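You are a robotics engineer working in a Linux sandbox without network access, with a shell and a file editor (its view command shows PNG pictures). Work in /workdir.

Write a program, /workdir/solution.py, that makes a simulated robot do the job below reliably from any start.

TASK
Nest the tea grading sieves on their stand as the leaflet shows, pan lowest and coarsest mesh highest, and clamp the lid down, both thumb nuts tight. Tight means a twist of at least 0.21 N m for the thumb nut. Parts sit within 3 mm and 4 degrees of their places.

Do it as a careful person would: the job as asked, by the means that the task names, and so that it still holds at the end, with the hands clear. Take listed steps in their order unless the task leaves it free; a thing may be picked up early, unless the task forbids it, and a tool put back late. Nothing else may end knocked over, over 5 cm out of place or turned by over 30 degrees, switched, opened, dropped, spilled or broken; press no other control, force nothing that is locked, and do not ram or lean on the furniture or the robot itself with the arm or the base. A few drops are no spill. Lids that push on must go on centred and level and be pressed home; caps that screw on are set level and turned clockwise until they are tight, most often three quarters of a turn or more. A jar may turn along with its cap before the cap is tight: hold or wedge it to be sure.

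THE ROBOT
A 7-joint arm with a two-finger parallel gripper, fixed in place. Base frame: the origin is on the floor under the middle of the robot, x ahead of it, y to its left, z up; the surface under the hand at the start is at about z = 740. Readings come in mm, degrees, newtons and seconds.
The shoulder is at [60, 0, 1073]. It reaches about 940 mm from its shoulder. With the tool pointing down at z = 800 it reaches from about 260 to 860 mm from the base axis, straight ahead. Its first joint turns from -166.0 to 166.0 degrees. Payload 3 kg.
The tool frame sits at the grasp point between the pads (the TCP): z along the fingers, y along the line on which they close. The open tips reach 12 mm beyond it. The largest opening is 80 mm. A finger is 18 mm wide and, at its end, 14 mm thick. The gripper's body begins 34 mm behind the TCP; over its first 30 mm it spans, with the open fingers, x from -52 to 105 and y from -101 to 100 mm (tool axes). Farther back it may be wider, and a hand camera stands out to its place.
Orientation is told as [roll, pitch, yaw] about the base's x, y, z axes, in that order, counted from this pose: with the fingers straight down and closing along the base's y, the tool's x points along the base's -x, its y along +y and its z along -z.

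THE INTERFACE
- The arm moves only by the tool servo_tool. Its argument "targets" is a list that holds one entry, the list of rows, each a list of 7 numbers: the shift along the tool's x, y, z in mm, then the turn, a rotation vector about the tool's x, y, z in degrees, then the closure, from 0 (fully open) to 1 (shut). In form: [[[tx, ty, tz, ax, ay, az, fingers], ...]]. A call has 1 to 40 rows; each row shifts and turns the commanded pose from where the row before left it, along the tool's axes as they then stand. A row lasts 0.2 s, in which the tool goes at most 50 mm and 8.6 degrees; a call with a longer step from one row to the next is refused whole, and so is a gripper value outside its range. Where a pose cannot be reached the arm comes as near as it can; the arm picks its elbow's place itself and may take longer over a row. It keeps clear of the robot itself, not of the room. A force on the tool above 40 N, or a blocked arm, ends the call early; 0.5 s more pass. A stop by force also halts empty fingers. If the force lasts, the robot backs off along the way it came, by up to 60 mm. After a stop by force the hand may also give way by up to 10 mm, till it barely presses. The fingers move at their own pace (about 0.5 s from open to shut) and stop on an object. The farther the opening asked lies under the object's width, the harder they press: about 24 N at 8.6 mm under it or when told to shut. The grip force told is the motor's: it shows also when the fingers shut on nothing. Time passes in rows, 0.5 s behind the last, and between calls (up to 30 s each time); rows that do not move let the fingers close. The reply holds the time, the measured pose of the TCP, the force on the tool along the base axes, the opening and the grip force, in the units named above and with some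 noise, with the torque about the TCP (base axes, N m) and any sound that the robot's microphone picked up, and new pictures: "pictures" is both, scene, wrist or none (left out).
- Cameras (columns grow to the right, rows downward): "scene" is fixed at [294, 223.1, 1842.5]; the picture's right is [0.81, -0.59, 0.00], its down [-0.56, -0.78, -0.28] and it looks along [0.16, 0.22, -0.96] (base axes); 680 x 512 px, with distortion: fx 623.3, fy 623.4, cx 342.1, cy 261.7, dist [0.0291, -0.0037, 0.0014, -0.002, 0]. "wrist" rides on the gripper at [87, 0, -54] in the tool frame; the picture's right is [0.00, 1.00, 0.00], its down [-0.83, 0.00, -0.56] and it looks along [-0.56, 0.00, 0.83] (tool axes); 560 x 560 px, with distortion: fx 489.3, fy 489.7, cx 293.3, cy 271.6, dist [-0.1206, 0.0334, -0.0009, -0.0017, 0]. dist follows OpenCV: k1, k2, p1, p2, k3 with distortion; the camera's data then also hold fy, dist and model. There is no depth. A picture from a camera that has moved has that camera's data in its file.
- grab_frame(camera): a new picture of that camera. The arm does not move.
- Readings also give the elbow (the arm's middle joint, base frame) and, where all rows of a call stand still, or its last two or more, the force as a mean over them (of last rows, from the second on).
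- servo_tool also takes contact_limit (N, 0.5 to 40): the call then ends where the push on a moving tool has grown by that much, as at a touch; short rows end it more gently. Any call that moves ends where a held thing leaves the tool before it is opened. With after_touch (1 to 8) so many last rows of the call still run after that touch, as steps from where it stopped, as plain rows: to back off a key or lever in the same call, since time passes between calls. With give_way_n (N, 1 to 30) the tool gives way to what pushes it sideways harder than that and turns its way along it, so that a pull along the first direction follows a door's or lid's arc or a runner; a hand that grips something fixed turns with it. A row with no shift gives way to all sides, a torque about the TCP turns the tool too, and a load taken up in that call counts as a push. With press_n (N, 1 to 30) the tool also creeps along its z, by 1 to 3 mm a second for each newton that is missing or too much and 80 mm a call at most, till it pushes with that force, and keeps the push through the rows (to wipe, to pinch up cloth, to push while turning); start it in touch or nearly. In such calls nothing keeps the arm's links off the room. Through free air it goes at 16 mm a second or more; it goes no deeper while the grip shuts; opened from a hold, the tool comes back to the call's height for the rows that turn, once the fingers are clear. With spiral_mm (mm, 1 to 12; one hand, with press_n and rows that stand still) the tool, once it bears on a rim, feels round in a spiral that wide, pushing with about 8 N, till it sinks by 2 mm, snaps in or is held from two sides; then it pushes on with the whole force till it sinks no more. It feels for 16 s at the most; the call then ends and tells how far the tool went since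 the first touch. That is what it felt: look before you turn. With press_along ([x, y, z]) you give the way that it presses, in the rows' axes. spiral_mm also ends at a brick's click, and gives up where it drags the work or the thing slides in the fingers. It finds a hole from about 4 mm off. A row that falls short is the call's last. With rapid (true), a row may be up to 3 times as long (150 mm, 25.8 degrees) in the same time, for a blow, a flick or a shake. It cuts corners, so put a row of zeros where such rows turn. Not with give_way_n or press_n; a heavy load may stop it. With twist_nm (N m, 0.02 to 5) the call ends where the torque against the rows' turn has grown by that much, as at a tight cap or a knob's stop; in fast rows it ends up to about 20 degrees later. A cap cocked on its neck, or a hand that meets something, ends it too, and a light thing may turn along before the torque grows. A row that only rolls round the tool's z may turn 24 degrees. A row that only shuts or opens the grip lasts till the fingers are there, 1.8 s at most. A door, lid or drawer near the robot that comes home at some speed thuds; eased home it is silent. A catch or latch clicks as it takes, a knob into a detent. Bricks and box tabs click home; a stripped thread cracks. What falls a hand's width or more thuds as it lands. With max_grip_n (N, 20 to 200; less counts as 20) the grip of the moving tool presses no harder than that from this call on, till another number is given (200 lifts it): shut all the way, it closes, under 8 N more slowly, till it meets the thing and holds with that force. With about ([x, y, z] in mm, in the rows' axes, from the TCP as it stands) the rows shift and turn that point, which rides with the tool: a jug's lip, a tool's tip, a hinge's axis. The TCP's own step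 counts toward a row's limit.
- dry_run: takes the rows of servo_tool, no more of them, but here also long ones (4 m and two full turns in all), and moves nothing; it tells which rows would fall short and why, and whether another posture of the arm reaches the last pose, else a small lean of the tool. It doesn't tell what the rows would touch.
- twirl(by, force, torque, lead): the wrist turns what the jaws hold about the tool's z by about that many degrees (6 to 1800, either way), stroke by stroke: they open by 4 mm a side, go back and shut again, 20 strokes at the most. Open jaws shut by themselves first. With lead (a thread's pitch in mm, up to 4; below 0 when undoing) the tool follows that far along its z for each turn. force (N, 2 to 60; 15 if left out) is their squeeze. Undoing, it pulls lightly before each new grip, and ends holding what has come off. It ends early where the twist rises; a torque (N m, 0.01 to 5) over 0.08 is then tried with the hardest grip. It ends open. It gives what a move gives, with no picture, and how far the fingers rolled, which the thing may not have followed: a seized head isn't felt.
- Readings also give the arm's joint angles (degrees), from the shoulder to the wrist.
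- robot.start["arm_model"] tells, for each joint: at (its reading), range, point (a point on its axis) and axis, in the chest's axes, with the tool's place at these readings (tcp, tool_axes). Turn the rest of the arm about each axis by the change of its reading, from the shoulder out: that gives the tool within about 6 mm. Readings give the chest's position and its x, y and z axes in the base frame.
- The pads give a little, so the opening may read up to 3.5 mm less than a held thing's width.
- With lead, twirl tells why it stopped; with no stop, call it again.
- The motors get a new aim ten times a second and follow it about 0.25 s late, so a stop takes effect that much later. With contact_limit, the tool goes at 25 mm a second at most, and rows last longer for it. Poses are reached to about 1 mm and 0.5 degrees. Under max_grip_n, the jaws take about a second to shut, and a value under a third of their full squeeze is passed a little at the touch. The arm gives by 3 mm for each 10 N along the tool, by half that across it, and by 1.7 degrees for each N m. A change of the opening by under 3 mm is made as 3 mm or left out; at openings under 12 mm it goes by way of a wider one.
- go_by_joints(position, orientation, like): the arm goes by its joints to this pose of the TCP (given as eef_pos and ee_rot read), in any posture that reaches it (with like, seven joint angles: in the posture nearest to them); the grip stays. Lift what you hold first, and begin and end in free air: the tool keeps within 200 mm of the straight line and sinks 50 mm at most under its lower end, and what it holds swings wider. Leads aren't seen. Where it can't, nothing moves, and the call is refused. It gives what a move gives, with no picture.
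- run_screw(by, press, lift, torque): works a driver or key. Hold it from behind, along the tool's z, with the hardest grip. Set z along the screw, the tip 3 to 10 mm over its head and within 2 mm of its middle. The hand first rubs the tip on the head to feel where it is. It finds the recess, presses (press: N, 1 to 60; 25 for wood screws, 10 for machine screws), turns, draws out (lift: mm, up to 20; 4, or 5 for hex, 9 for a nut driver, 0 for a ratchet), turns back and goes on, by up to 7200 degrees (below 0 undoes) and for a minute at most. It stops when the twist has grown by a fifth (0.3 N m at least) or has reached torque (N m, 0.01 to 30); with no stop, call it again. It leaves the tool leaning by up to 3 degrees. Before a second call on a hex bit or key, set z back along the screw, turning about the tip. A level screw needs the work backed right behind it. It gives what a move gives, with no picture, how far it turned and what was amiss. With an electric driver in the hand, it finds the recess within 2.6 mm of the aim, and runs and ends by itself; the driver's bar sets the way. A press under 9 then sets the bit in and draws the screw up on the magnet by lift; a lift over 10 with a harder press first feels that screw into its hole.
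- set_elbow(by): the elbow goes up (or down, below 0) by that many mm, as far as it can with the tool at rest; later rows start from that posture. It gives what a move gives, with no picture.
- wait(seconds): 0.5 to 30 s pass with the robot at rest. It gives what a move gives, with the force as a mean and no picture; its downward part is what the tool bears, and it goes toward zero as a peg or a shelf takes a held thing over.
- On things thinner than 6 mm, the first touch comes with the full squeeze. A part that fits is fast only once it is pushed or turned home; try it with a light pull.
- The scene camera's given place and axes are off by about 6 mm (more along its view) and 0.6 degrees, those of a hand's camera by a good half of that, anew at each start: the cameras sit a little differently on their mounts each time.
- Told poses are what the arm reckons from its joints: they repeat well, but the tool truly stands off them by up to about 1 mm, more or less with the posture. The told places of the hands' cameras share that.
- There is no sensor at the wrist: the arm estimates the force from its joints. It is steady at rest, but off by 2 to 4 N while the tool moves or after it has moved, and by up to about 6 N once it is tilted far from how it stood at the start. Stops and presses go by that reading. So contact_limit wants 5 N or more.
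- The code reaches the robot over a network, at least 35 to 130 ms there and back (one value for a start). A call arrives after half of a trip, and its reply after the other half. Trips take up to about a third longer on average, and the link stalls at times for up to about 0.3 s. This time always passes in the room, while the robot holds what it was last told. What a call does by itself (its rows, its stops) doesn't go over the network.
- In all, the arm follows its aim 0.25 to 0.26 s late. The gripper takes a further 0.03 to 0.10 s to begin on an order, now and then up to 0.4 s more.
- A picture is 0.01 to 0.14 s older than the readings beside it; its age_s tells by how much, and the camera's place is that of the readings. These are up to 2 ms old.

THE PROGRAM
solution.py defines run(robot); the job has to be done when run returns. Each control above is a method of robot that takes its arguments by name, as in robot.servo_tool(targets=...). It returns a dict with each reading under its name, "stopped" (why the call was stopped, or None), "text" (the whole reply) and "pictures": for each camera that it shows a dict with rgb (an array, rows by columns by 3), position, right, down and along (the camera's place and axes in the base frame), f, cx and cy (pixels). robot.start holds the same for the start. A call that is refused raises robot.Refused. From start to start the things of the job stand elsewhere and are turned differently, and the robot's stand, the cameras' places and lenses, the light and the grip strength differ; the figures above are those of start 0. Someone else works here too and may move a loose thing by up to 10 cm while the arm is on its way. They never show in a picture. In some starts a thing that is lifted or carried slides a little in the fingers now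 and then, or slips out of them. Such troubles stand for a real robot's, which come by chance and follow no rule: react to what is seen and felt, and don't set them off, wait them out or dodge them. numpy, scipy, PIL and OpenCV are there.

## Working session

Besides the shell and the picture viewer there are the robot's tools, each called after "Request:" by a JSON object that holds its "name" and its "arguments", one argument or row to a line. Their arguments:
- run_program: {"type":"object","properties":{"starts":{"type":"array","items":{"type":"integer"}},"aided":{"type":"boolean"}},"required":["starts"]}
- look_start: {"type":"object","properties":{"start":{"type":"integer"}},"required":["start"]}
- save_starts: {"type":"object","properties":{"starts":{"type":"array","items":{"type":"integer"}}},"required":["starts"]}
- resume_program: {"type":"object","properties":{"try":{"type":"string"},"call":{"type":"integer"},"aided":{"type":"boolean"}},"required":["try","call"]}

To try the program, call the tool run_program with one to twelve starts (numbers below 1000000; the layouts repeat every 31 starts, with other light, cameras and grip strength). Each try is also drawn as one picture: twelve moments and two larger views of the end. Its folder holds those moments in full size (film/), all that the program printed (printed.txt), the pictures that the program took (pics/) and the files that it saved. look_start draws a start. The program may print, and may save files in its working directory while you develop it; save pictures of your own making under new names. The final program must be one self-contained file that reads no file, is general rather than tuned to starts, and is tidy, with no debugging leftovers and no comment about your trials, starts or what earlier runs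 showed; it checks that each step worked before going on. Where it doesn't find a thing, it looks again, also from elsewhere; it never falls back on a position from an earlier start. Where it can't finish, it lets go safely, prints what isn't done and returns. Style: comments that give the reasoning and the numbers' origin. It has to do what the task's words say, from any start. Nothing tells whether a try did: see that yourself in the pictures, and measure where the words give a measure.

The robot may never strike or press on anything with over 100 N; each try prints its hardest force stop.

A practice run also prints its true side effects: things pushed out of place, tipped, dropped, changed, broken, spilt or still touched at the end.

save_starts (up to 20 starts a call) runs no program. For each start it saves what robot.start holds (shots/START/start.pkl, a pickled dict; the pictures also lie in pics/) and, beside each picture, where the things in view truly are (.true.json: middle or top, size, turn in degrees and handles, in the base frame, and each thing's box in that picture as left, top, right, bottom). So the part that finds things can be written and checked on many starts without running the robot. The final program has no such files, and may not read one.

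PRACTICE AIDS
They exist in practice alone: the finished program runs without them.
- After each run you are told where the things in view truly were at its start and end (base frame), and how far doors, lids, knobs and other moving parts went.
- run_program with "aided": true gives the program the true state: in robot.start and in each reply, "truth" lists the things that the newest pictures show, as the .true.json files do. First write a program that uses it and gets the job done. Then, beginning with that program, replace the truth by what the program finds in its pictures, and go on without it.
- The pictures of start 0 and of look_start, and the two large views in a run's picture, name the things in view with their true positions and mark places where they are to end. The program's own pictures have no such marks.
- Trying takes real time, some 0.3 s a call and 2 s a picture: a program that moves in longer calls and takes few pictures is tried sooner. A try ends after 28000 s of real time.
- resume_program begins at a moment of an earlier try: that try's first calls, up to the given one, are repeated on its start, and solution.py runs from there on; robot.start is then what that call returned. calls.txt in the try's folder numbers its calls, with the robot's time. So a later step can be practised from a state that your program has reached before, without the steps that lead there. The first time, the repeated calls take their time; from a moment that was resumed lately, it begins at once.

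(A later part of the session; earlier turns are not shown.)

```bash
cd /workdir && ls && wc -l src/*.py solution.py && cat build.py
```

```text
TODO.txt
__pycache__
b1.txt
b2.txt
build.py
bundle.py
cal.pkl
cal1.0.pkl
cal2.2.pkl
camlib.py
data.py
dbg.py
dbg1.py
dbg2.py
dbg3.py
dbg4.py
dev.py
dev_stub.py
e1.py
e2.py
e3.py
e4.py
e5.py
e6.py
e7.py
e8.py
e_fit_tags.bak
ed.py
g_job_old.bak
lib0.py
lib1.py
off.py
offplan.py
p1.py
p2.py
p3.py
p4.py
pics
r102.py
r92.py
res.py
runs
sheet.py
sheet2.py
shots
solution.py
src
src_025
st1.py
start0
summary.py
t_17.py
t_17b.py
t_cal.py
t_cmp.py
t_cmp2.py
t_col.py
t_det.py
t_eyes.py
t_far.py
t_far2.py
t_flip.py
t_flip2.py
t_fp.py
t_hue.py
t_leaf.py
t_leaf2.py
t_lie.py
t_lie2.py
t_moves.py
t_nut.py
t_obs.py
t_park.py
t_post.py
t_prof.py
t_search.py
t_shift.py
t_show.py
t_sp.py
t_st.py
t_stand.py
t_w.py
t_wrist.py
tr.py
unused.py
v
   144 src/a_base.py
   188 src/b_arm.py
   327 src/c_plan.py
   235 src/d_see.py
   197 src/e_fit.py
   234 src/f_eyes.py
   370 src/g_job.py
  1753 solution.py
  3448 total
import sys,glob
src=''.join(open(f).read() for f in sorted(glob.glob('src/*.py')))
for f in sys.argv[1:]: src+='\n\n'+open(f).read()
compile(src,'solution.py','exec'); open('solution.py','w').write(src); print(len(src.splitlines()),'lines')
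```

```bash
cd /workdir && cat src/g_job.py
```

```text
# ----------------------------------------------------------------------------------------------
# The job
# ----------------------------------------------------------------------------------------------
# What the opening reads with each kind in the jaws; the pads give by up to 3.5 mm.
HELD_WIDTH = {"pan": (1.0, 7.0), "sieve": (1.0, 7.0), "lid": (37.0, 45.0), "bar": (24.0, 31.0), "nut": (27.0, 34.0)}
# How far each kind goes down over the rim or the studs below it. A nut slips on this far before its thread takes.
ENTRY = {"pan": SEAT_TOP - PLATE_HEIGHT, "sieve": SKIRT, "lid": SKIRT, "bar": STUD_TOP - POST_SHOULDER, "nut": 13.5}
HOVER = 16.0            # room under a carried part, which may slide down by half of that on the way
MIDDLE_ROLL = -45.0     # the middle of the last joint's range


class Job:
    def __init__(self, robot):
        self.robot = robot
        self.arm = Arm(robot)
        self.room = Room(self.arm.kin)
        self.eyes = Eyes(robot, self.arm, self.room)
        self.load = self.grip = None    # the part in the hand, and how it is held
        self.nuts = {}                  # the nuts that are on their studs, by side

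    # ---- getting about -----------------------------------------------------------------------
    def rise(self):
        if self.arm.aim.p[2] < HIGH - 3.0:
            self.arm.move(*self.room.column(self.arm.aim)[1:])

    def travel(self, goal):
        self.rise()
        self.arm.jump(goal)

    def rolled(self, point, roll):
        """The upright tool at this point with the last joint at this angle."""
        return tool_down(point, self.arm.kin.azimuth(np.asarray(point, float)) - roll)

    def look_at(self, point, roll):
        """Bring a point into the middle of the hand's picture; the camera looks past the tool's axis."""
        pose = self.rolled(point, roll)
        self.travel(self.room.above(pose.shifted(pose.R[:, 0] * 0.25 * (HIGH - point[2])), HIGH))
        return self.eyes.look()

    # ---- finding things ----------------------------------------------------------------------
    def search(self):
        """Yields pictures of the table: the scene camera's with the arm turned to either side, then the hand's."""
        kin, view = self.arm.kin, View(self.robot.start["pictures"]["scene"])
        along = view.pose.R[:, 2]
        middle = view.pose.p + along * (TABLE - view.pose.p[2]) / along[2]
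        middle = middle if self.room.stand is None else self.room.stand.p
        work = WORK_AREA[np.linalg.norm(WORK_AREA - middle, axis=1) < 520.0]

        def beside(swing, distance, z):
            # The arm stays out of the room behind the robot, which no camera shows.
            return at_height(kin.shoulder + distance * heading(np.clip(kin.azimuth(middle) + swing, -95, 95)), z)

        def hidden(pose):
            view.open[:] = 1
            view.hide(arm_spheres(kin, kin.inverse(pose)))
            away = abs(kin.azimuth(pose.p) - kin.azimuth(self.arm.pose.p))
            return np.isnan(view.read(view.open, view.project(work))).mean() + 1e-4 * away

        parkings = [min((self.rolled(beside(side * swing, 380.0, HIGH + 60.0), 0.0) for swing in (60, 80, 100)),
                        key=hidden) for side in (-1, 1)]
        for pose in sorted(parkings, key=hidden):
            self.travel(pose)
            yield self.eyes.look_down()
        # The hand's picture takes in about 400 mm of the table, so these overlap.
        for swing in (0, 25, -25, 50, -50, 75, -75):
            yield self.look_at(beside(swing, 760.0, TABLE), 0.0)
            yield self.look_at(beside(swing, 440.0, TABLE), 90.0 if swing > 0 else -90.0)

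    def survey(self):
        """Find the stand, measure it from six sides, and note what lies about."""
        self.room.stand = next((pose for pose in map(self.eyes.spot_stand, self.search()) if pose), None)
        if self.room.stand is None:
            raise Trouble("the stand was not found")
        views = []
        for roll, back in ((90, 110), (90, 0), (0, 0), (-90, 0), (-180, 0), (0, 130)):
            pose = self.rolled(self.room.stand.p, roll)
            self.travel(self.room.above(pose.shifted(pose.R[:, 0] * back), HIGH + 20.0))
            views.append(self.eyes.look())
        self.eyes.calibrate(views)
        self.eyes.take_stock(self.eyes.scene)
        for view in views:
            self.eyes.observe(view)

    def confirm(self, guess, name):
        """Look at a believed part from up to three sides. Returns the part of this name if it is there."""
        for roll in (90.0, -90.0, 0.0):
            view = self.look_at(guess.pose.p, roll)
            # One that was left on the stand is not in the table's plane, where the search by colour looks.
            if (guess.lowest > TABLE + PLATE_HEIGHT - 2.0
                    and self.eyes.locate(guess, view, LOOSE, grid([-14, 0, 14], [-14, 0, 14], [6]))):
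                return guess
            for part in self.eyes.observe(view):
                if part.name == name and gap(part.pose.p, guess.pose.p) < 60.0:
                    return part
            if guess not in self.room.parts:
                return None
        self.room.parts.remove(guess)
        return None

    def find(self, name):
        pictures = self.search()
        for _ in range(40):
            guess = self.eyes.guess(name)
            if guess is not None:
                part = self.confirm(guess, name)
                if part is not None:
                    return part
                continue
            view = next(pictures, None)
            if view is None:
                break
            self.eyes.take_stock(view)
        raise Trouble(f"the {name} was not found")

    # ---- handling ----------------------------------------------------------------------------
    def grips(self, part, offsets=(42, 36, 48, 30)):
        if part.kind == "bar":
            return self.room.bar_grips(part, offsets)
        if part.kind == "lid":
            return self.room.round_grips(part, LID_HEIGHT - 2.0, LID_OPENING, MIDDLE_ROLL)
        if part.kind == "nut" and part.fallen:
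            return self.room.righting_grips(part)
        if part.kind == "nut":
            return self.room.round_grips(part, NUT_HEIGHT - 1.0, NUT_OPENING, MIDDLE_ROLL)
        return self.room.ring_grips(part)

    def holds(self, part):
        self.arm.jaws(0.0)
        least, most = HELD_WIDTH[part.kind]
        return least < self.arm.width < most

    def approach(self, part, grips):
        """Bring the open hand over the best grip. Returns it, or None if the part lies otherwise than it seemed."""
        arm, room = self.arm, self.room
        # The boxes and balls are a few mm larger than what they stand for, so at a pinch they may overlap.
        grip = room.best(grips, room.cloud(part), needed=-4.0)
        if grip is None:
            raise Trouble(f"there is no room to grip the {part.name}")
        planned, way = part.pose, room.column(grip.pose)
        self.travel(way[-1])
        arm.jaws(grip.opening)
        # It may be moved while the hand is on its way, so it is looked at again from 140 and from 40 mm.
        for leg in (way[:2:-1], way[2:0:-1]):
            change = part.pose @ planned.inverse()
            arm.move(*[change @ pose for pose in leg], wary=grip.room < TIGHT)
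            view = self.eyes.look()
            self.eyes.cover_posts(view)
            if part.shown(view) > 0.35 and not self.eyes.locate(part, view):
                raise Trouble(f"the {part.name} has moved")
            if gap(part.pose.p, planned.p) > 7.0 or part.pose.angle_to(planned) > 20.0:
                return None
        grip.pose = part.pose @ planned.inverse() @ grip.pose
        return grip

    def pick(self, part, **choices):
        """Take a part that has just been found, and lift it clear of its neighbours."""
        arm, room = self.arm, self.room
        grip = self.approach(part, self.grips(part, **choices)) or self.approach(part, self.grips(part, **choices))
        if grip is None:
            raise Trouble(f"the {part.name} has moved")
        goal, tight = grip.pose, grip.room < TIGHT
        arm.move(goal.shifted(UP * 30.0), wary=tight)
        arm.settle(goal.shifted(UP * 24.0))
        if arm.feel(-UP * 24.0) and arm.pose.p[2] > goal.p[2] + 3.0:
            raise Trouble(f"the fingers met something beside the {part.name}")
        if not self.holds(part):
            arm.jaws(grip.opening)
            raise Trouble(f"the {part.name} is not in the jaws")
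        grip.held = grip.held.shifted([0.0, 0.0, arm.pose.p[2] - goal.p[2]])
        if part.kind in ("pan", "sieve"):
            grip.opening = RING_OPENING    # it may have been drawn in with a wider one
        self.load, self.grip = part, grip
        arm.move(*room.column(goal)[1:4] if tight else [room.above(goal, goal.p[2] + 44.0)], speed=60.0, wary=tight)
        grip.held = self.eyes.in_hand(part, grip.held)

    def hover(self, foot, height, roll=None):
        """The best way to hold the load at this height over a foot, or None."""
        room, part, grip = self.room, self.load, self.grip
        roll = room.kin.roll(self.arm.aim) if roll is None else roll
        placings = room.placings(part, grip.held, foot.shifted(UP * height), roll, grip.opening)
        return room.best(placings, room.cloud(part))

    def bring(self, foot, height, roll=None):
        """Carry the load to this height over a foot. Returns the pose that it will have on that foot."""
        arm, room, part, grip = self.arm, self.room, self.load, self.grip
        hover = self.hover(foot, height, roll)
        if hover is None:
            raise Trouble(f"there is no room to put the {part.name} down")
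        arm.move(*room.carry(arm.aim, hover.pose, part, grip.held, arm.width)[1:])
        return upright(foot.p, (hover.pose @ grip.held).yaw)

    def insert(self, foot, roll=None):
        """Let the load down onto its foot by touch. Where it stands on a rim or a stud, it feels its way in."""
        arm, grip, drop = self.arm, self.grip, ENTRY[self.load.kind] + HOVER
        place = self.bring(foot, drop, roll)
        for _ in range(3):
            grip.held = self.eyes.in_hand(self.load, grip.held)
            goal = place @ grip.held.inverse()
            arm.settle(goal.shifted(UP * drop))
            arm.feel(-UP * (drop + 4.0), arm.PUSH if self.load.kind == "nut" else arm.TOUCH)
            if arm.pose.p[2] > goal.p[2] + 3.0:
                arm.ease_in()
            if arm.pose.p[2] < goal.p[2] + 3.0:
                return self.release()
            arm.move(arm.aim.at(goal.p[2] + drop), speed=40.0)
        raise Trouble(f"the {self.load.name} does not go home")

    def release(self):
        self.load.pose = self.arm.pose @ self.grip.held
        self.load = None
        self.arm.jaws(self.grip.opening)

    def let_down(self):
        """Lower the load until it stands on whatever is under it, and let go."""
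        for _ in range(4):
            room = (self.arm.aim @ self.grip.held).p[2] - TABLE + 1.0
            if room < 1.0 or self.arm.feel(-UP * room):
                break
        self.release()

    def set_aside(self):
        """Put the load on a bare spot of the table, well away from the stand, and as upright as the hand allows.

        The hand turns a fallen nut by up to 75 degrees. From upside down that tips it onto its rim, which
        takes 68; from there a second turn stands it on its foot.
        """
        part, grip = self.load, self.grip
        if part.fallen:
            # From here on `held` stands for the spot of the table under the turned nut, or under the hand where
            # that hangs lower. The hand's boxes are 3 mm larger than the hand.
            tool = Pose([0, 0, 0], TOOL_DOWN @ turn([0, 1, 0], np.clip(lean_for(grip.held), *LEANS)))
            lowest = min(Part(part.kind, tool @ grip.held).lowest, tool.apply(HAND_CORNERS)[:, 2].min() + 3.0)
            grip.held = tool.inverse() @ upright(UP * lowest)
        for foot in itertools.islice(self.eyes.bare_spots(part, self.arm.aim @ grip.held), 30):
            if self.hover(foot, HOVER + 8.0):
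                self.bring(foot, HOVER + 8.0)
                return self.let_down()
        raise Trouble(f"there is no bare spot for the {part.name}")

    def seated(self, part, foot):
        """Whether a part is within the task's 3 mm and 4 degrees of its foot."""
        return np.linalg.norm(part.pose.p - foot.p) < 3.0 and part.pose.tilt < 4.0 and not part.fallen

    # ---- the steps ---------------------------------------------------------------------------
    def clear_bar(self):
        """The bar may lie so near the stand that the hand could not get at it beside the finished stack."""
        bar = self.find("bar")
        if gap(bar.pose.p, self.room.stand.p) < 250.0:
            self.pick(bar, offsets=(0, 15, -15, 30, -30, 50, -50, 70, -70))
            self.set_aside()

    def assemble(self, name, foot, roll=None):
        """Put a part on its foot and see that it sits there. Returns the part."""
        part = self.find(name)
        if not self.seated(part, foot):
            self.pick(part)
            if part.kind == "nut" and abs(lean_for(self.grip.held)) > 6.0:
                raise Trouble("the nut could only be had aslant, and needs a new grip")
            self.insert(foot, roll)
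            self.arm.move(self.arm.aim.shifted(UP * (70.0 if part.kind == "nut" else 130.0)))
            there = self.eyes.locate(part, self.eyes.look(), LOOSE, [(0, 0, 0), (0, 0, 6)])
            if not (there and self.seated(part, foot)):
                raise Trouble(f"the {name} is not seated")
        part.placed = True
        return part

    def stack(self, level):
        self.assemble(STACK[level], self.room.seat(level))

    def fit_bar(self):
        self.assemble("bar", self.room.stand.shifted(UP * POST_SHOULDER))

    def fit_nut(self, side):
        self.nuts[side] = self.assemble("nut", self.room.stud(side).shifted(-UP * ENTRY["nut"]), MIDDLE_ROLL)

    def tighten(self, side):
        """Run a nut down its stud until it stands on the bar and takes the full torque."""
        arm, nut = self.arm, self.nuts[side]
        home = TABLE + POST_SHOULDER + BAR_HEIGHT

        def around(lift=0.0):
            # The tips stay 4 mm over the nut's foot, and so clear of the bar.
            return self.rolled(at_height(nut.pose.p, max(nut.pose.p[2], home) + NUT_HEIGHT - 1.0 + lift), MIDDLE_ROLL)

        def height():
            if not self.eyes.locate(nut, self.eyes.look(), ON_STUD, grid([0], [0], [0, -3])):
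                raise Trouble("a nut is not on its stud")
            return nut.pose.p[2] - home

        self.travel(self.room.above(around(), HIGH))
        arm.jaws(NUT_OPENING)
        arm.move(around(30.0))
        if arm.feel(-UP * 30.0):
            raise Trouble("the fingers met something beside a nut")
        before, spare = height(), 0.0
        for _ in range(20):
            # Heights are good to 0.6 mm. The last of the way goes in single strokes, because fingers that slide
            # round a tight nut shake the stand.
            angle = float(np.clip(360.0 * (before - 0.6) / THREAD_PITCH, 100.0, 720.0))
            arm.settle(around())
            tight = arm.twirl(angle, NUT_OPENING)
            after = height()
            spare += angle * (before < 0.6)
            # 500 degrees are more than the thread had left: the nut has then stood the full grip's sliding torque.
            if after < 2.0 and (tight or spare >= 500.0):
                return
            if tight and after > before - 0.5:
                # It binds above the bar, so it is eased back by half a turn.
                arm.twirl(-180.0, NUT_OPENING)
                after = height()
            before = after
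        raise Trouble("a nut does not come tight")

    # ---- troubles ----------------------------------------------------------------------------
    def empty_hand(self):
        """Set down what the hand still holds. What has slipped out is sought where it will have come down."""
        part = self.load
        if part is not None and self.holds(part):
            try:
                self.set_aside()
            except Trouble:
                if self.holds(part):
                    self.let_down()
        if self.load is not None:
            self.release()
            below = [other for other in self.room.parts if other.placed and other.overlaps(part)]
            top = max([other.pose.p[2] + PITCH for other in below], default=TABLE)
            on_plate = (np.abs(self.room.stand.local(part.pose.p)[:2]) < [PLATE_WIDTH / 2, PLATE_LENGTH / 2]).all()
            part.pose = upright(at_height(part.pose.p, max(top, TABLE + PLATE_HEIGHT * on_plate)), part.pose.yaw)

    def persist(self, step, *arguments):
        """Do a step; after a trouble, clear the hand, check the stand and begin the step anew."""
        for attempt in range(15):
            try:
                if attempt and self.eyes.calibrated:
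                    self.empty_hand()
                    self.eyes.follow_stand(self.look_at(self.room.stand.p + UP * 100.0, 0.0))
                return step(*arguments)
            except (Trouble, self.robot.Refused) as trouble:
                print(f"Trouble: {trouble}")
        return False

    def plan(self):
        """The leaflet's steps, each with its words."""
        sides = ((-1, "right"), (1, "left"))
        return ([("find the stand", self.survey), ("lay the bar ready", self.clear_bar)]
                + [(f"nest the {name}", self.stack, level) for level, name in enumerate(STACK)]
                + [("put the bar on", self.fit_bar)]
                + [(f"put the {word} nut on", self.fit_nut, side) for side, word in sides]
                + [(f"tighten the {word} nut", self.tighten, side) for side, word in sides])

    def withdraw(self):
        try:
            self.empty_hand()
            self.rise()
        except (Trouble, self.robot.Refused) as trouble:
            print(f"The hand could not withdraw: {trouble}")


def run(robot):
    job = Job(robot)
    left = job.plan()
    while left and job.persist(*left[0][1:]) is not False:
        left.pop(0)
    job.withdraw()
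    if left:
        print("Not done: " + ", ".join(step[0] for step in left))
    else:
        print("The sieves are nested, the lid is clamped and both nuts are tight.")
```

```bash
cd /workdir && cat src/a_base.py src/b_arm.py
```

```text
"""Nest the tea sieves on their stand, put the lid and the clamp bar on, and tighten both thumb nuts.

Lengths are in mm, angles in degrees and forces in N, in the base frame unless a name says otherwise.
"""
import itertools

import cv2
import numpy as np
from scipy.spatial.transform import Rotation

# ----------------------------------------------------------------------------------------------
# The kit. Sizes are those of the parts, measured in close pictures; heights count from a part's foot.
# ----------------------------------------------------------------------------------------------
TABLE = 740.0                                # the work surface, as the robot's description gives it
# The leaflet's order. The bands read 1, 1.4, 2, 2.8 and 4 mm, so the coarsest mesh ends highest.
STACK = ("pan", "blue sieve", "green sieve", "yellow sieve", "orange sieve", "red sieve", "lid")
RING_RADIUS, RING_INSIDE, RING_HEIGHT, RIM_BEVEL = 52.0, 48.6, 32.0, 2.0
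SKIRT = 8.0                                  # the narrower foot that enters the ring below
PITCH = RING_HEIGHT - SKIRT                  # what each nested ring adds to the stack
WALL_RADIUS = (RING_RADIUS + RING_INSIDE) / 2
OUTER_BAND, INNER_BAND = (11.0, 27.0), (17.0, 26.0)    # the heights of a sieve's coloured bands
LID_PLATE, LID_HEIGHT, KNOB_RADIUS = 11.0, 27.0, 20.8
BAR_LENGTH, BAR_WIDTH, BAR_HEIGHT, BAR_HOLE = 196.0, 28.0, 10.0, 5.3
REST_LENGTH, REST_WIDTH, REST_HEIGHT = 100.0, 40.0, 13.0
NUT_RADIUS, NUT_HEIGHT, NUT_HOLE = 16.0, 17.0, 4.3
BOSS_RADIUS, BOSS_HEIGHT = 9.0, 6.4          # the foot under a nut's knurled disc
DISC = (0.0, 0.0, (BOSS_HEIGHT + NUT_HEIGHT) / 2)
PLATE_LENGTH, PLATE_WIDTH, PLATE_HEIGHT = 210.0, 136.0, 16.0
POST_OFFSET, POST_RADIUS, POST_SHOULDER = 80.0, 7.5, 188.0
SEAT_RADIUS, SEAT_TOP = 55.8, 23.0           # the ring on the plate that takes the pan
STUD_RADIUS, STUD_TIP, STUD_TOP, THREAD_PITCH = 4.0, 2.8, 219.0, 1.25
LEAFLET_WIDTH, LEAFLET_LENGTH, LEAFLET_LEAN = 422.0, 300.0, 60.0

UP = np.array([0.0, 0.0, 1.0])
TOOL_DOWN = np.diag([-1.0, 1.0, -1.0])       # the tool's axes at roll = pitch = yaw = 0


class Trouble(Exception):
    """A step did not work out; the caller may look again and repeat it."""


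# ----------------------------------------------------------------------------------------------
# Geometry
# ----------------------------------------------------------------------------------------------
def turn(axis, angle):
    return Rotation.from_rotvec(np.asarray(axis, float) * angle, degrees=True).as_matrix()


def unit(vector):
    return vector / np.linalg.norm(vector)


def heading(angle):
    return np.array([np.cos(np.radians(angle)), np.sin(np.radians(angle)), 0.0])


def bearing(vector):
    return float(np.degrees(np.arctan2(vector[1], vector[0])))


def wrap(angle, period=360.0):
    return (angle + period / 2) % period - period / 2


def gap(a, b):
    """The distance between two points as seen from above."""
    return float(np.hypot(a[0] - b[0], a[1] - b[1]))


def at_height(point, z):
    return np.array([point[0], point[1], z], float)


def circle(radius, z, count=36):
    a = np.linspace(0, 2 * np.pi, count, endpoint=False)
    return np.c_[radius * np.cos(a), radius * np.sin(a), np.full(count, float(z))]


def grid(*axes):
    return np.stack(np.meshgrid(*axes, indexing="ij"), -1).reshape(-1, len(axes)).astype(float)


class Pose:
    """A place p and axes R (columns). `a @ b` is b, given in a's frame, in a's parent frame."""

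    def __init__(self, p, R=None):
        self.p = np.array(p, float)
        self.R = np.eye(3) if R is None else np.array(R, float)

    def __matmul__(self, other):
        return Pose(self.p + self.R @ other.p, self.R @ other.R)

    def inverse(self):
        return Pose(-self.R.T @ self.p, self.R.T)

    def apply(self, points):
        return np.asarray(points, float) @ self.R.T + self.p

    def local(self, points):
        return (np.asarray(points, float) - self.p) @ self.R

    def shifted(self, by):
        return Pose(self.p + by, self.R)

    def at(self, z):
        return Pose(at_height(self.p, z), self.R)

    def nudged(self, six):
        """Shifted by six[:3] and turned by the rotation vector six[3:], both in its own axes."""
        return self @ Pose(six[:3], turn(six[3:], 1.0))

    def angle_to(self, other):
        return float(np.degrees(Rotation.from_matrix(self.R.T @ other.R).magnitude()))

    def towards(self, other, share):
        vector = Rotation.from_matrix(self.R.T @ other.R).as_rotvec(degrees=True)
        return Pose(self.p + share * (other.p - self.p), self.R @ turn(vector, share))

    @property
    def yaw(self):
        """The turn about the vertical, for a part and for the tool alike."""
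        return bearing(self.R[:, 1]) - 90.0

    @property
    def tilt(self):
        return float(np.degrees(np.arccos(min(1.0, abs(self.R[2, 2])))))


def upright(point, yaw=0.0):
    return Pose(point, turn(UP, yaw))


def tool_down(point, yaw):
    return Pose(point, turn(UP, yaw) @ TOOL_DOWN)


def steps(poses, shift, angle):
    """The poses that cut the way through `poses` into steps of at most this shift and angle."""
    out = []
    for a, b in zip(poses, poses[1:]):
        count = int(np.ceil(max(np.linalg.norm(b.p - a.p) / shift, a.angle_to(b) / angle, 1e-6)))
        out += [a.towards(b, (i + 1) / count) for i in range(count)]
    return out


# ----------------------------------------------------------------------------------------------
# The arm
# ----------------------------------------------------------------------------------------------
class Kinematics:
    """The arm's chain as robot.start describes it, always solved with the elbow straight up."""

    def __init__(self, start):
        model = start["arm_model"]
        chest = Pose(start["chest position"], np.array(start["chest axes"]).T)
        self.zero = np.array(model["at"], float)
        self.limits = np.array(model["range"], float)
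        self.points = chest.apply(model["point"])
        self.axes = np.array(model["axis"]) @ chest.R.T
        self.axes /= np.linalg.norm(self.axes, axis=1)[:, None]
        self.tool = chest @ Pose(model["tcp"], Rotation.from_matrix(np.array(model["tool_axes"]).T).as_matrix())
        self.shoulder = self.points[1]

    def forward(self, angles):
        """The tool's pose, and a point on each joint's axis with that axis."""
        turns = Rotation.from_rotvec(self.axes * (angles - self.zero)[:, None], degrees=True).as_matrix()
        R, p = np.eye(3), np.zeros(3)
        points, axes = np.empty((7, 3)), np.empty((7, 3))
        for i in range(7):
            points[i], axes[i] = R @ self.points[i] + p, R @ self.axes[i]
            R = R @ turns[i]
            p = points[i] - R @ self.points[i]
        return Pose(p, R) @ self.tool, points, axes

    def azimuth(self, point):
        return bearing(point - self.shoulder)

    def wrist(self, pose):
        """The wrist's centre, and the way from there along the forearm.

        The centre lies 210 mm up the tool, then 88 mm square to that towards the elbow. The elbow is 327 mm
        from the shoulder and 393 mm from the wrist, and the forearm's axis passes it 12 degrees higher.
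        """
        top, axis = pose.p - 210.0 * pose.R[:, 2], pose.R[:, 2]
        forearm = unit(at_height(self.shoulder - top, 0.0))
        for _ in range(1 if pose.tilt < 3.0 else 4):
            back = self.shoulder - top - 88.0 * unit(forearm - (forearm @ axis) * axis)
            length = np.linalg.norm(back)
            cosine = (length ** 2 + 393.0 ** 2 - 327.0 ** 2) / (2 * length * 393.0)
            rise = np.arccos(np.clip(cosine, -1, 1)) + np.radians(12.0)
            forearm = np.cos(rise) * back / length + np.sin(rise) * unit(UP - back[2] * back / length ** 2)
        return self.shoulder - back, forearm

    def stretch(self, pose):
        """From the shoulder to the wrist's centre: 719 mm with the arm straight."""
        return float(np.linalg.norm(self.wrist(pose)[0] - self.shoulder))

    def roll(self, pose):
        """About what the last joint reads at this pose."""
        middle = self.limits[6].mean()
        return middle + wrap(-bearing(pose.local(self.wrist(pose)[0])) - middle)

    def within_reach(self, pose):
        """A quick test. Under 225 mm of stretch the elbow is folded to its stop."""
        return 225.0 < self.stretch(pose) < 712.0 and abs(self.roll(pose) - self.limits[6].mean()) < 156.0

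    def inverse(self, pose):
        """The joint angles of this pose with the third joint at 0, or None."""
        angles = np.array([self.azimuth(pose.p), 25.0, 0.0, 115.0, 0.0, 40.0, self.roll(pose)])
        free = [0, 1, 3, 4, 5, 6]
        for _ in range(40):
            tool, points, axes = self.forward(angles)
            # 300 mm of shift weigh as much as one radian of turn.
            error = np.r_[(pose.p - tool.p) / 300.0, Rotation.from_matrix(pose.R @ tool.R.T).as_rotvec()]
            if np.linalg.norm(error) < 1e-3:
                inside = (angles > self.limits[:, 0] + 2).all() and (angles < self.limits[:, 1] - 2).all()
                return angles if inside else None
            J = np.vstack([np.cross(axes, tool.p - points).T / 300.0, axes.T])[:, free]
            step = np.degrees(np.linalg.solve(J.T @ J + 1e-4 * np.eye(6), J.T @ error))
            angles[free] += step * min(1.0, 20.0 / np.abs(step).max())
        return None


class Arm:
    """Moves by absolute poses. servo_tool takes steps from the commanded pose, so that is kept as `aim`."""

    SPEED = 110.0    # mm/s. The stop by force comes 0.25 s late; at this pace a collision stays under 100 N.
    TOUCH = 6.0      # N. The force reading wanders by up to 4 N while the tool moves.
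    PUSH = 10.0      # N. Enough to slide a nut over the chamfer of its stud.

    def __init__(self, robot):
        self.robot = robot
        self.kin = Kinematics(robot.start)
        self.closure = 0.0
        self.squeeze = 0.0    # the hardest grip so far
        self.read(robot.start)
        self.aim = self.pose

    def read(self, reply):
        self.reply = reply
        self.pose = Pose(reply["eef_pos"],
                         Rotation.from_euler("xyz", reply["ee_rot"], degrees=True).as_matrix() @ TOOL_DOWN)
        self.width = float(reply["width"])
        self.squeeze = max(self.squeeze, reply["finger_force"])
        return reply

    def miss(self, goal):
        return float(np.linalg.norm(self.pose.p - goal.p))

    def send(self, poses, **options):
        """One servo_tool call, a row for each pose. Returns why it stopped, or None."""
        rows = []
        for a, b in zip([self.aim] + poses, poses):
            step = a.inverse() @ b
            vector = Rotation.from_matrix(step.R).as_rotvec(degrees=True)
            rows.append([float(v) for v in (*step.p, *vector, self.closure)])
        stopped = self.read(self.robot.servo_tool(targets=[rows], **options))["stopped"]
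        # A stop, a press or a row that falls short leaves the commanded pose where the tool is.
        lost = stopped or "press_n" in options or self.miss(poses[-1]) > 3.0 or self.pose.angle_to(poses[-1]) > 1.5
        self.aim = self.pose if lost else poses[-1]
        return stopped

    def move(self, *goals, speed=SPEED, wary=False):
        """Straight lines through free air; raises Trouble where the tool does not arrive.

        A wary move is slow and ends at a light touch.
        """
        poses = steps([self.aim, *goals], 4.0 if wary else speed * 0.2, 8.0)
        for first in range(0, len(poses), 40):
            part = poses[first:first + 40]
            stopped = self.send(part, **({"contact_limit": self.PUSH} if wary else {}))
            if stopped:
                raise Trouble(stopped)
            if self.miss(part[-1]) > 8.0:
                raise Trouble("the arm fell short of a pose")

    def settle(self, goal, tolerance=0.45):
        """Move, then take out what friction in the joints has left over (up to 1 mm)."""
        self.move(goal, speed=60.0)
        for _ in range(3):
            if gap(self.pose.p, goal.p) < tolerance and self.pose.angle_to(goal) < 0.4:
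                break
            share = self.pose.towards(goal, 0.8)
            self.move(self.aim @ (self.pose.inverse() @ share))

    def feel(self, by, force=TOUCH):
        """Shift slowly and stop at a touch. Returns whether there was one."""
        stopped = self.send(steps([self.aim, self.aim.shifted(by)], 3.0, 8.0)[:40], contact_limit=force)
        if stopped and "force" not in stopped:
            raise Trouble(stopped)
        return bool(stopped)

    def ease_in(self):
        """Press down and feel round until what the hand holds sinks into its place."""
        if not self.send([self.aim] * 5, press_n=8, spiral_mm=4, press_along=(-self.aim.R[2]).tolist()):
            # Only a stop sets the commanded pose back to the measured one; it may be several mm off now.
            self.jump(self.pose, self.reply["joint angles"])

    def jump(self, goal, like=None):
        """Go by the joints, high over the work. This also puts the elbow back up: it wanders in servo rows."""
        angles = self.kin.inverse(goal) if like is None else np.array(like)
        if angles is None:
            raise Trouble("a pose is out of reach")
        rpy = Rotation.from_matrix(goal.R @ TOOL_DOWN).as_euler("xyz", degrees=True)
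        try:
            reply = self.robot.go_by_joints(position=goal.p.tolist(), orientation=rpy.tolist(), like=angles.tolist())
        except self.robot.Refused:
            # The same way in servo rows, kept from sinking under its lower end.
            way = [self.kin.forward(between)[0] for between in np.linspace(self.reply["joint angles"], angles, 12)]
            floor = min(self.aim.p[2], goal.p[2])
            return self.move(*[pose.at(max(pose.p[2], floor)) for pose in way[1:-1]], goal)
        self.read(reply)
        self.aim = goal if self.miss(goal) < 3.0 else self.pose
        if reply["stopped"] or self.miss(goal) > 8.0:
            raise Trouble(reply["stopped"] or "the arm fell short of a pose")

    def jaws(self, opening):
        self.closure = float(np.clip(1.0 - opening / 80.0, 0.0, 1.0))
        self.send([self.aim] * 2)

    def twirl(self, angle, opening):
        """Turn the nut between the fingers, clockwise from above. Returns whether the full torque was reached."""
        # Tight is 0.21 N m, and the torque read from the joints is good to about 0.1. Under 26 N of squeeze the
        # fingers slide over the ribs soon after 0.35; from about 0.5 on the loose stand turns along.
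        torque = float(np.clip(self.squeeze / 75.0, 0.35, 0.4))
        roll, lead = self.reply["joint angles"][6], THREAD_PITCH if angle > 0 else -THREAD_PITCH
        reply = self.read(self.robot.twirl(by=angle, force=25, torque=torque, lead=lead))
        self.aim = self.pose
        self.jaws(opening)
        # The last stroke may end over half a turn on, where the shorter way back is barred by the joint's stop.
        back = np.array([0, 0, 0, 0, 0, roll - reply["joint angles"][6]])
        self.move(self.aim.nudged(back / 2), self.aim.nudged(back))
        return "torque asked for" in (reply["stopped"] or "")
```

```bash
cd /workdir && cat src/c_plan.py
```

```text
# ----------------------------------------------------------------------------------------------
# Room to move: the hand is a set of boxes and capsules, what stands about is a cloud of balls
# ----------------------------------------------------------------------------------------------
# (x, y and z ranges in the tool's axes), from the robot's description and pictures of the hand.
HAND_BOXES = np.array([
    [[-24, 24], [-104, 104], [-62, -34]],      # the body, thinner at its lower end
    [[-35, 35], [-104, 104], [-152, -62]],     # the body, and the grip on the last link
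    [[-53, -20], [-19, 19], [-98, -34]],       # the box on its back
    [[70, 112], [-17, 17], [-86, -39]],        # the camera
    [[30, 80], [-8, 8], [-112, -62]],          # the camera's stalk
], float)
HAND_CORNERS = np.vstack([grid(*box) for box in HAND_BOXES])
HIGH = TABLE + 330.0    # travel by the joints may sink 50 mm; the tips then still clear the 260 mm leaflet
TIGHT = 3.0             # with less clearance than this, the hand goes by touch
LEANS = (-30.0, 45.0)   # leaning further, the camera or the box on the hand's back meets the table before the tips
RING_OPENING, LID_OPENING, BAR_OPENING, NUT_OPENING = 22.0, 62.0, 46.0, 44.0    # 6 to 10 mm of room a side

# Half the width, half the length and the height of each kind of part.
SIZES = {
    "pan": (RING_RADIUS, RING_RADIUS, RING_HEIGHT),
    "sieve": (RING_RADIUS, RING_RADIUS, RING_HEIGHT),
    "lid": (RING_RADIUS, RING_RADIUS, LID_HEIGHT),
    "nut": (NUT_RADIUS, NUT_RADIUS, NUT_HEIGHT),
    "bar": (BAR_WIDTH / 2, BAR_LENGTH / 2, BAR_HEIGHT),
    "rest": (REST_WIDTH / 2, REST_LENGTH / 2, REST_HEIGHT),
}


def box_distance(points, boxes):
    """The least distance from each point to the boxes, below 0 inside one."""
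    out = np.abs(points[:, None] - boxes.mean(2)) - (boxes[..., 1] - boxes[..., 0]) / 2
    return (np.linalg.norm(np.maximum(out, 0), axis=2) + np.minimum(out.max(2), 0)).min(1)


def line_distance(points, a, b):
    share = np.clip((points - a) @ (b - a) / ((b - a) @ (b - a)), 0, 1)
    return np.linalg.norm(points - a - share[:, None] * (b - a), axis=1)


def balls(points, radius):
    return np.c_[points, np.full(len(points), float(radius))]


def board(along, across):
    """Points of the leaflet in its own frame, from their places on the leaning sheet."""
    return grid(along, across, [0]) @ turn([0, 1, 0], -LEAFLET_LEAN).T


def lean_for(held):
    """How far the tool has to lean, about the line on which the jaws close, for its load to be upright."""
    return float(np.degrees(np.arctan2(held.R[0, 2], -held.R[2, 2])))


class Part:
    """A loose thing. Its pose has the origin under its middle, z up, and y along a bar."""

    def __init__(self, kind, pose):
        self.kind = kind
        self.name = kind        # a sieve's name gains its colour once that has been seen
        self.pose = pose
        self.placed = False

    def outline(self):
        """Points on its edges and its top, in its own frame."""
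        x, y, top = SIZES[self.kind]
        if self.kind in ("bar", "rest"):
            return grid(np.linspace(-x, x, 3), np.linspace(-y, y, int(y / 5)), [0, top])
        if self.kind == "lid":
            return np.vstack([circle(x, LID_PLATE), circle(36, LID_PLATE, 18), circle(KNOB_RADIUS, top, 14)])
        if self.kind == "nut":
            return np.vstack([circle(x, top, 16), circle(x, BOSS_HEIGHT, 16), circle(BOSS_RADIUS, 0, 8)])
        return np.vstack([circle(x, top, 52), circle(x, top / 3, 52), circle(x / 2, top, 8)])

    @property
    def lowest(self):
        return min(self.pose.p[2], self.pose.apply(self.outline())[:, 2].min())

    @property
    def fallen(self):
        return self.pose.R[2, 2] < np.cos(np.radians(30.0))

    def distance(self, points):
        """From points given in its own frame to its hull."""
        x, y, top = SIZES[self.kind]
        if self.kind in ("bar", "rest"):
            return box_distance(points, np.array([[[-x, x], [-y, y], [0, top]]]))
        out = np.c_[np.hypot(points[:, 0], points[:, 1]) - x, np.abs(points[:, 2] - top / 2) - top / 2]
        return np.linalg.norm(np.maximum(out, 0), axis=1) + np.minimum(out.max(1), 0)

    def overlaps(self, other):
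        """Whether the two would stand in the same place, so that one must be a wrong or an old sighting."""
        if "rest" in (self.kind, other.kind):
            return False
        return any(a.distance(upright(a.pose.p, a.pose.yaw).local([b.pose.p]) * [1, 1, 0])[0] < SIZES[b.kind][0] / 2
                   for a, b in ((self, other), (other, self)))

    def shown(self, view):
        """The share of its outline that a picture shows. A bar is as good as hidden without both its holes."""
        holes = self.pose.apply(grid([0], [-POST_OFFSET, POST_OFFSET], [BAR_HEIGHT]))
        if self.kind == "bar" and not view.inside(view.project(holes), 2.0).all():
            return 0.0
        return view.inside(view.project(self.pose.apply(self.outline())), 2.0).mean()


class Grip:
    """A way to hold a part: the tool's pose, the part's pose in the tool, and the opening on the way there."""

    def __init__(self, pose, held, opening, cost):
        self.pose, self.held, self.opening, self.cost = pose, held, opening, cost
        self.room = None        # the least clearance on the way down to it, once that is worked out


class Room:
    """What is known to stand on the table, and the plans that keep the arm clear of it."""

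    def __init__(self, kin):
        self.kin = kin
        self.stand = None      # origin under the seat's middle, x away from the robot, y through the posts
        self.leaflet = None    # origin in the middle of its lower edge, x towards its back
        self.parts = []

    def seat(self, level):
        """The foot of the part at this level of the stack: the pan's is 0, the lid's 6."""
        return self.stand.shifted(UP * (PLATE_HEIGHT + level * PITCH))

    def stud(self, side):
        """The top of the left (1) or the right (-1) stud."""
        return self.stand @ Pose([0.0, side * POST_OFFSET, STUD_TOP])

    def cloud(self, without=None):
        """Everything but one part. The bar's rest is left out with it: the fingers stay above the rest."""
        found = [balls(part.pose.apply(part.outline()), 1.0) for part in self.parts
                 if part is not without and not (part.kind == "rest" and without and without.kind == "bar")]
        plate = grid(np.linspace(-1, 1, 12) * PLATE_WIDTH / 2, np.linspace(-1, 1, 18) * PLATE_LENGTH / 2,
                     [PLATE_HEIGHT])
        posts = grid([0], [-POST_OFFSET, POST_OFFSET], np.arange(POST_SHOULDER - POST_RADIUS, PLATE_HEIGHT, -7))
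        studs = grid([0], [-POST_OFFSET, POST_OFFSET], np.arange(STUD_TOP - STUD_RADIUS, POST_SHOULDER, -5))
        found += [balls(self.stand.apply(plate), 0.0), balls(self.stand.apply(posts), POST_RADIUS),
                  balls(self.stand.apply(studs), STUD_RADIUS)]
        if self.leaflet is not None:
            sheet = board(np.linspace(0, LEAFLET_LENGTH, 21), np.linspace(-1, 1, 29) * LEAFLET_WIDTH / 2)
            found.append(balls(self.leaflet.apply(sheet), 8.0))    # its place is known to about that much
        return np.vstack(found)

    def clearance(self, pose, opening, cloud, load=None):
        """The least gap between the cloud and the hand, the wrist and the load (a part and its pose in the tool)."""
        least = pose.apply(HAND_CORNERS)[:, 2].min() - TABLE
        cloud = cloud[np.hypot(*(cloud[:, :2] - pose.p[:2]).T) < 330.0]
        if not len(cloud):
            return least
        points = cloud[:, :3]
        # A finger is 18 by 14 mm at its end and 27 mm thick at its root.
        fingers = [[[-10, 10], sorted([s * opening / 2, s * (opening / 2 + thick)]), z]
                   for s in (-1, 1) for thick, z in ((14, [-7, 12]), (27, [-34, -7]))]
        gaps = box_distance(pose.local(points), np.vstack([HAND_BOXES, fingers]))
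        # The last two links stand along the tool. The forearm's fork passes the wrist's centre on the left.
        wrist, forearm = self.kin.wrist(pose)
        left = unit(np.cross(pose.R[:, 2], wrist - pose.p))
        for a, b, radius in ((pose.apply([0, 0, -150]), pose.apply([0, 0, -250]), 48.0),
                             (pose.apply([0, 0, -210]), wrist, 55.0),
                             (wrist, wrist + 75.0 * left, 62.0),
                             (wrist + 75.0 * left, wrist + 260.0 * forearm, 62.0)):
            gaps = np.minimum(gaps, line_distance(points, a, b) - radius)
        if load is not None:
            part, held = load
            gaps = np.minimum(gaps, part.distance((pose @ held).local(points)))
        return min(least, float((gaps - cloud[:, 3]).min()))

    def way_clearance(self, poses, opening, cloud, load=None, needed=-np.inf):
        """The least clearance along a way; gives up as soon as that is under what is needed."""
        least = np.inf
        for pose in poses[:1] + steps(poses, 14.0, 7.0):
            if not self.kin.within_reach(pose):
                return -np.inf
            least = min(least, self.clearance(pose, opening, cloud, load))
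            if least < needed:
                break
        return least

    def above(self, pose, z):
        """The pose at another height, drawn in or out where that would be beyond the arm's reach."""
        stretch, outward = self.kin.stretch(pose), heading(self.kin.azimuth(pose.p))
        pose = pose.at(z)
        for _ in range(120):
            if self.kin.stretch(pose) > np.clip(stretch, 700.0, 710.0):
                pose = pose.shifted(-3.0 * outward)
            elif self.kin.stretch(pose) < np.clip(stretch, 227.0, 245.0):
                pose = pose.shifted(3.0 * outward)
            else:
                break
        return pose

    def column(self, pose):
        """The way up from a pose to the height of travel. A tool that leans far backs out from under the stack."""
        heights = [z for z in pose.p[2] + np.array([40.0, 90.0, 140.0, 220.0]) if z < HIGH - 5.0]
        back = at_height(pose.R[:, 2] / pose.R[2, 2], 0.0) * (pose.tilt > 25.0)
        return [pose] + [self.above(pose.shifted(back * np.clip(z - pose.p[2] - 40.0, 0.0, 100.0)), z)
                         for z in heights + [max(HIGH, pose.p[2])]]

    def best(self, options, cloud, needed=TIGHT, ample=14.0):
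        """The option with the least cost, counting a lack of room as one, that can be reached from above."""
        choice, lowest = None, np.inf
        for grip in sorted(options, key=lambda option: option.cost):
            if grip.cost >= lowest:
                break
            enough = max(needed, ample - (lowest - grip.cost))
            if self.way_clearance([grip.pose], grip.opening, cloud) < enough:
                continue
            way = self.column(grip.pose)
            grip.room = self.way_clearance(way, grip.opening, cloud, needed=enough)
            cost = grip.cost + max(0.0, ample - grip.room) + 6.0 * max(0.0, TIGHT - grip.room)
            if (grip.room >= enough and cost < lowest
                    and all(self.kin.inverse(pose) is not None for pose in (way[0], way[-1]))):
                choice, lowest = grip, cost
        return choice

    def strain(self, pose):
        """A cost for poses near the ends of the elbow's or the last joint's range, where the arm follows badly."""
        stretch = self.kin.stretch(pose)
        return (0.3 * max(0.0, stretch - 690.0, 260.0 - stretch)
                + 0.2 * max(0.0, abs(self.kin.roll(pose) - self.kin.limits[6].mean()) - 135.0))

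    def ring_grips(self, part):
        """A ring is wider than the jaws, so one finger goes inside and they pinch its wall.

        Where an upright tool cannot get at it, the tool leans away from the ring's middle. The pads then tip
        the ring up until its wall lies flat on them, so it sits in the hand just the same. Beyond even that
        reach the TCP stays short of the wall, and the inner finger draws the ring in as the jaws shut.
        """
        outward = self.kin.azimuth(part.pose.p) - part.pose.yaw
        # Lean, depth of the TCP under the rim, how far it stays short, and the opening. The pads are 17 mm tall,
        # so they lie wholly on the wall at a depth of 8. A leaning tool grips higher to keep its low end clear.
        # The wide openings leave the inner tip 5 mm under the rim and the outer one just over the table.
        ways = [(lean, 8 if lean < 11 else 6, 0, RING_OPENING) for lean in (0, 6, 11, 16, 21)]
        ways += [(21, 4, 22, 53), (26, 4, 18, 44), (30, 4, 15, 37)]
        for swing, side, (lean, depth, short, opening) in itertools.product(range(-180, 180, 10), (-1, 1), ways):
            inward = heading(outward + swing)
            square = tool_down(at_height(-WALL_RADIUS * inward, RING_HEIGHT - depth), outward + swing + 90.0 * side)
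            pose = part.pose @ Pose(square.p - short * inward, turn(np.cross(inward, UP), lean) @ square.R)
            # Rings are let down by their near wall, so a like grip saves turning on the way.
            twist = abs(self.kin.roll(pose) + 90.0 * side)
            cost = 0.5 * lean + 40.0 * bool(short) + 0.03 * twist + self.strain(pose)
            yield Grip(pose, square.inverse(), opening, cost)

    def round_grips(self, part, height, opening, roll):
        """From above on a knob or a nut, best with the last joint at `roll`.

        A lean is about the line on which the jaws close, so the part stays upright on the table as they shut.
        """
        outward = self.kin.azimuth(part.pose.p) - part.pose.yaw
        for swing, lean in itertools.product(range(-180, 180, 5), (0, 10, -10, 20, -20, 30, -30, 40, 45, 50)):
            # A leaning finger's corner hangs up to 3 mm lower than its end.
            square = tool_down([0, 0, height + 0.09 * abs(lean)], outward + swing)
            grip = Pose(square.p, square.R @ turn([0, 1, 0], lean))
            pose = part.pose @ grip
            yield Grip(pose, grip.inverse(), opening,
                       (8.0 + 0.5 * abs(lean)) * bool(lean) + 0.03 * abs(self.kin.roll(pose) - roll)
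                       + self.strain(pose))

    def righting_grips(self, nut):
        """Across the disc of a nut that has fallen over, leaning so that the hand can turn it back the furthest."""
        disc, axis = nut.pose.apply(DISC), nut.pose.R[:, 2]
        # A leaning finger's corner hangs 15 mm under the TCP.
        point = at_height(disc, max(disc[2] + 5.0, TABLE + 16.5))
        for swing, lean in itertools.product(range(0, 360, 10 if axis[2] < -0.95 else 180), (45, 30, 15, 0, -15, -25)):
            pose = tool_down(point, bearing(axis) + swing).nudged([0, 0, 0, 0, lean, 0])
            held = pose.inverse() @ nut.pose
            left = abs(lean_for(held) - np.clip(lean_for(held), *LEANS))
            yield Grip(pose, held, NUT_OPENING, 3.0 * left + self.strain(pose))

    def bar_grips(self, part, offsets):
        """Across the bar, the tips 1.5 mm over its underside, so that it can be set on a flat top.

        An offset is towards the camera, which then has the nearer hole in full view.
        """
        for (rank, offset), side in itertools.product(enumerate(offsets), (-1, 1)):
            square = tool_down([0, 0, 13.5], 90.0 * side)
            grip = Pose(square.p + offset * square.R[:, 0], square.R)
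            pose = part.pose @ grip
            twist = abs(abs(self.kin.roll(pose)) - 90.0)
            yield Grip(pose, grip.inverse(), BAR_OPENING, rank + 0.01 * twist + self.strain(pose))

    def placings(self, part, held, foot, roll, opening):
        """The tool poses that put a held part on this foot, best with the last joint at `roll`."""
        for yaw in range(0, 360, 180 if part.kind == "bar" else 5):
            pose = foot @ upright([0, 0, 0], yaw) @ held.inverse()
            # Rings are let down by their near wall: the far one is harder to reach and close to the leaflet.
            if part.kind not in ("pan", "sieve") or (foot.p - pose.p) @ self.stand.R[:, 0] > 40.0:
                yield Grip(pose, held, opening, 0.02 * abs(self.kin.roll(pose) - roll) + self.strain(pose))

    def carry(self, start, goal, part, held, opening):
        """A way for a held part from one pose in free air to another.

        It stays as low as the neighbours allow, so that a part that slips has the least way to fall, and
        rises only in front of its goal. Where no low way is free it goes over the posts.
        """
        cloud, load = self.cloud(part), (part, held)
        needed = min(8.0, min(self.clearance(p, opening, cloud, load) for p in (start, goal)) - 0.5)

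        def route(*corners):
            # The last joint cannot go all the way round, so the turn is shared out by that joint's angle.
            points = np.vstack([np.linspace(a, b, 3)[1:] for a, b in zip(corners, corners[1:])])
            run = np.cumsum([gap(a, b) for a, b in zip([corners[0], *points], points)])
            rolls = np.interp(run, [0.0, max(run[-1], 1.0)], [self.kin.roll(start), self.kin.roll(goal)])
            return [Pose(point, turn(UP, self.kin.azimuth(point) - roll - goal.yaw) @ goal.R)
                    for point, roll in zip(points[:-1], rolls)]

        low = max(start.p[2], TABLE + RING_HEIGHT + 12.0 + max(held.p[2], 12.0))
        top = max(low, goal.p[2])
        first, last = [start, self.above(start, low)], [self.above(goal, top), goal]
        twist = abs(self.kin.roll(start) - self.kin.roll(goal))
        straight = (gap(start.p, goal.p) < 60.0 or top == low) and twist < 120.0
        ways = [[start, self.above(start, top)] + last] if straight else []
        back = -self.stand.R[:, 0] if gap(goal.p, self.stand.p) < 110.0 else np.zeros(3)
        detours = [self.stand.apply([x, y, low - TABLE]) for x in (-150, -220, -290) for y in (-300, -200, 200, 300)]
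        for distance, detour in itertools.product((130.0, 170.0), [None] + detours):
            front = goal.shifted(back * distance).at(low)
            middle = (first[-1].p + front.p) / 2 if detour is None else detour
            ways.append(first + route(first[-1].p, middle, front.p) + [front, front.at(top)] + last)
        ways.sort(key=lambda way: sum(np.linalg.norm(a.p - b.p) for a, b in zip(way, way[1:])))
        up, down = self.column(start), self.column(goal)
        ways.append(up + route(up[-1].p, (up[-1].p + down[-1].p) / 2, down[-1].p) + down[::-1])
        for way in ways:
            if self.way_clearance(way, opening, cloud, load, needed) >= needed:
                return way
        raise Trouble(f"there is no free way for the {part.name}")
```

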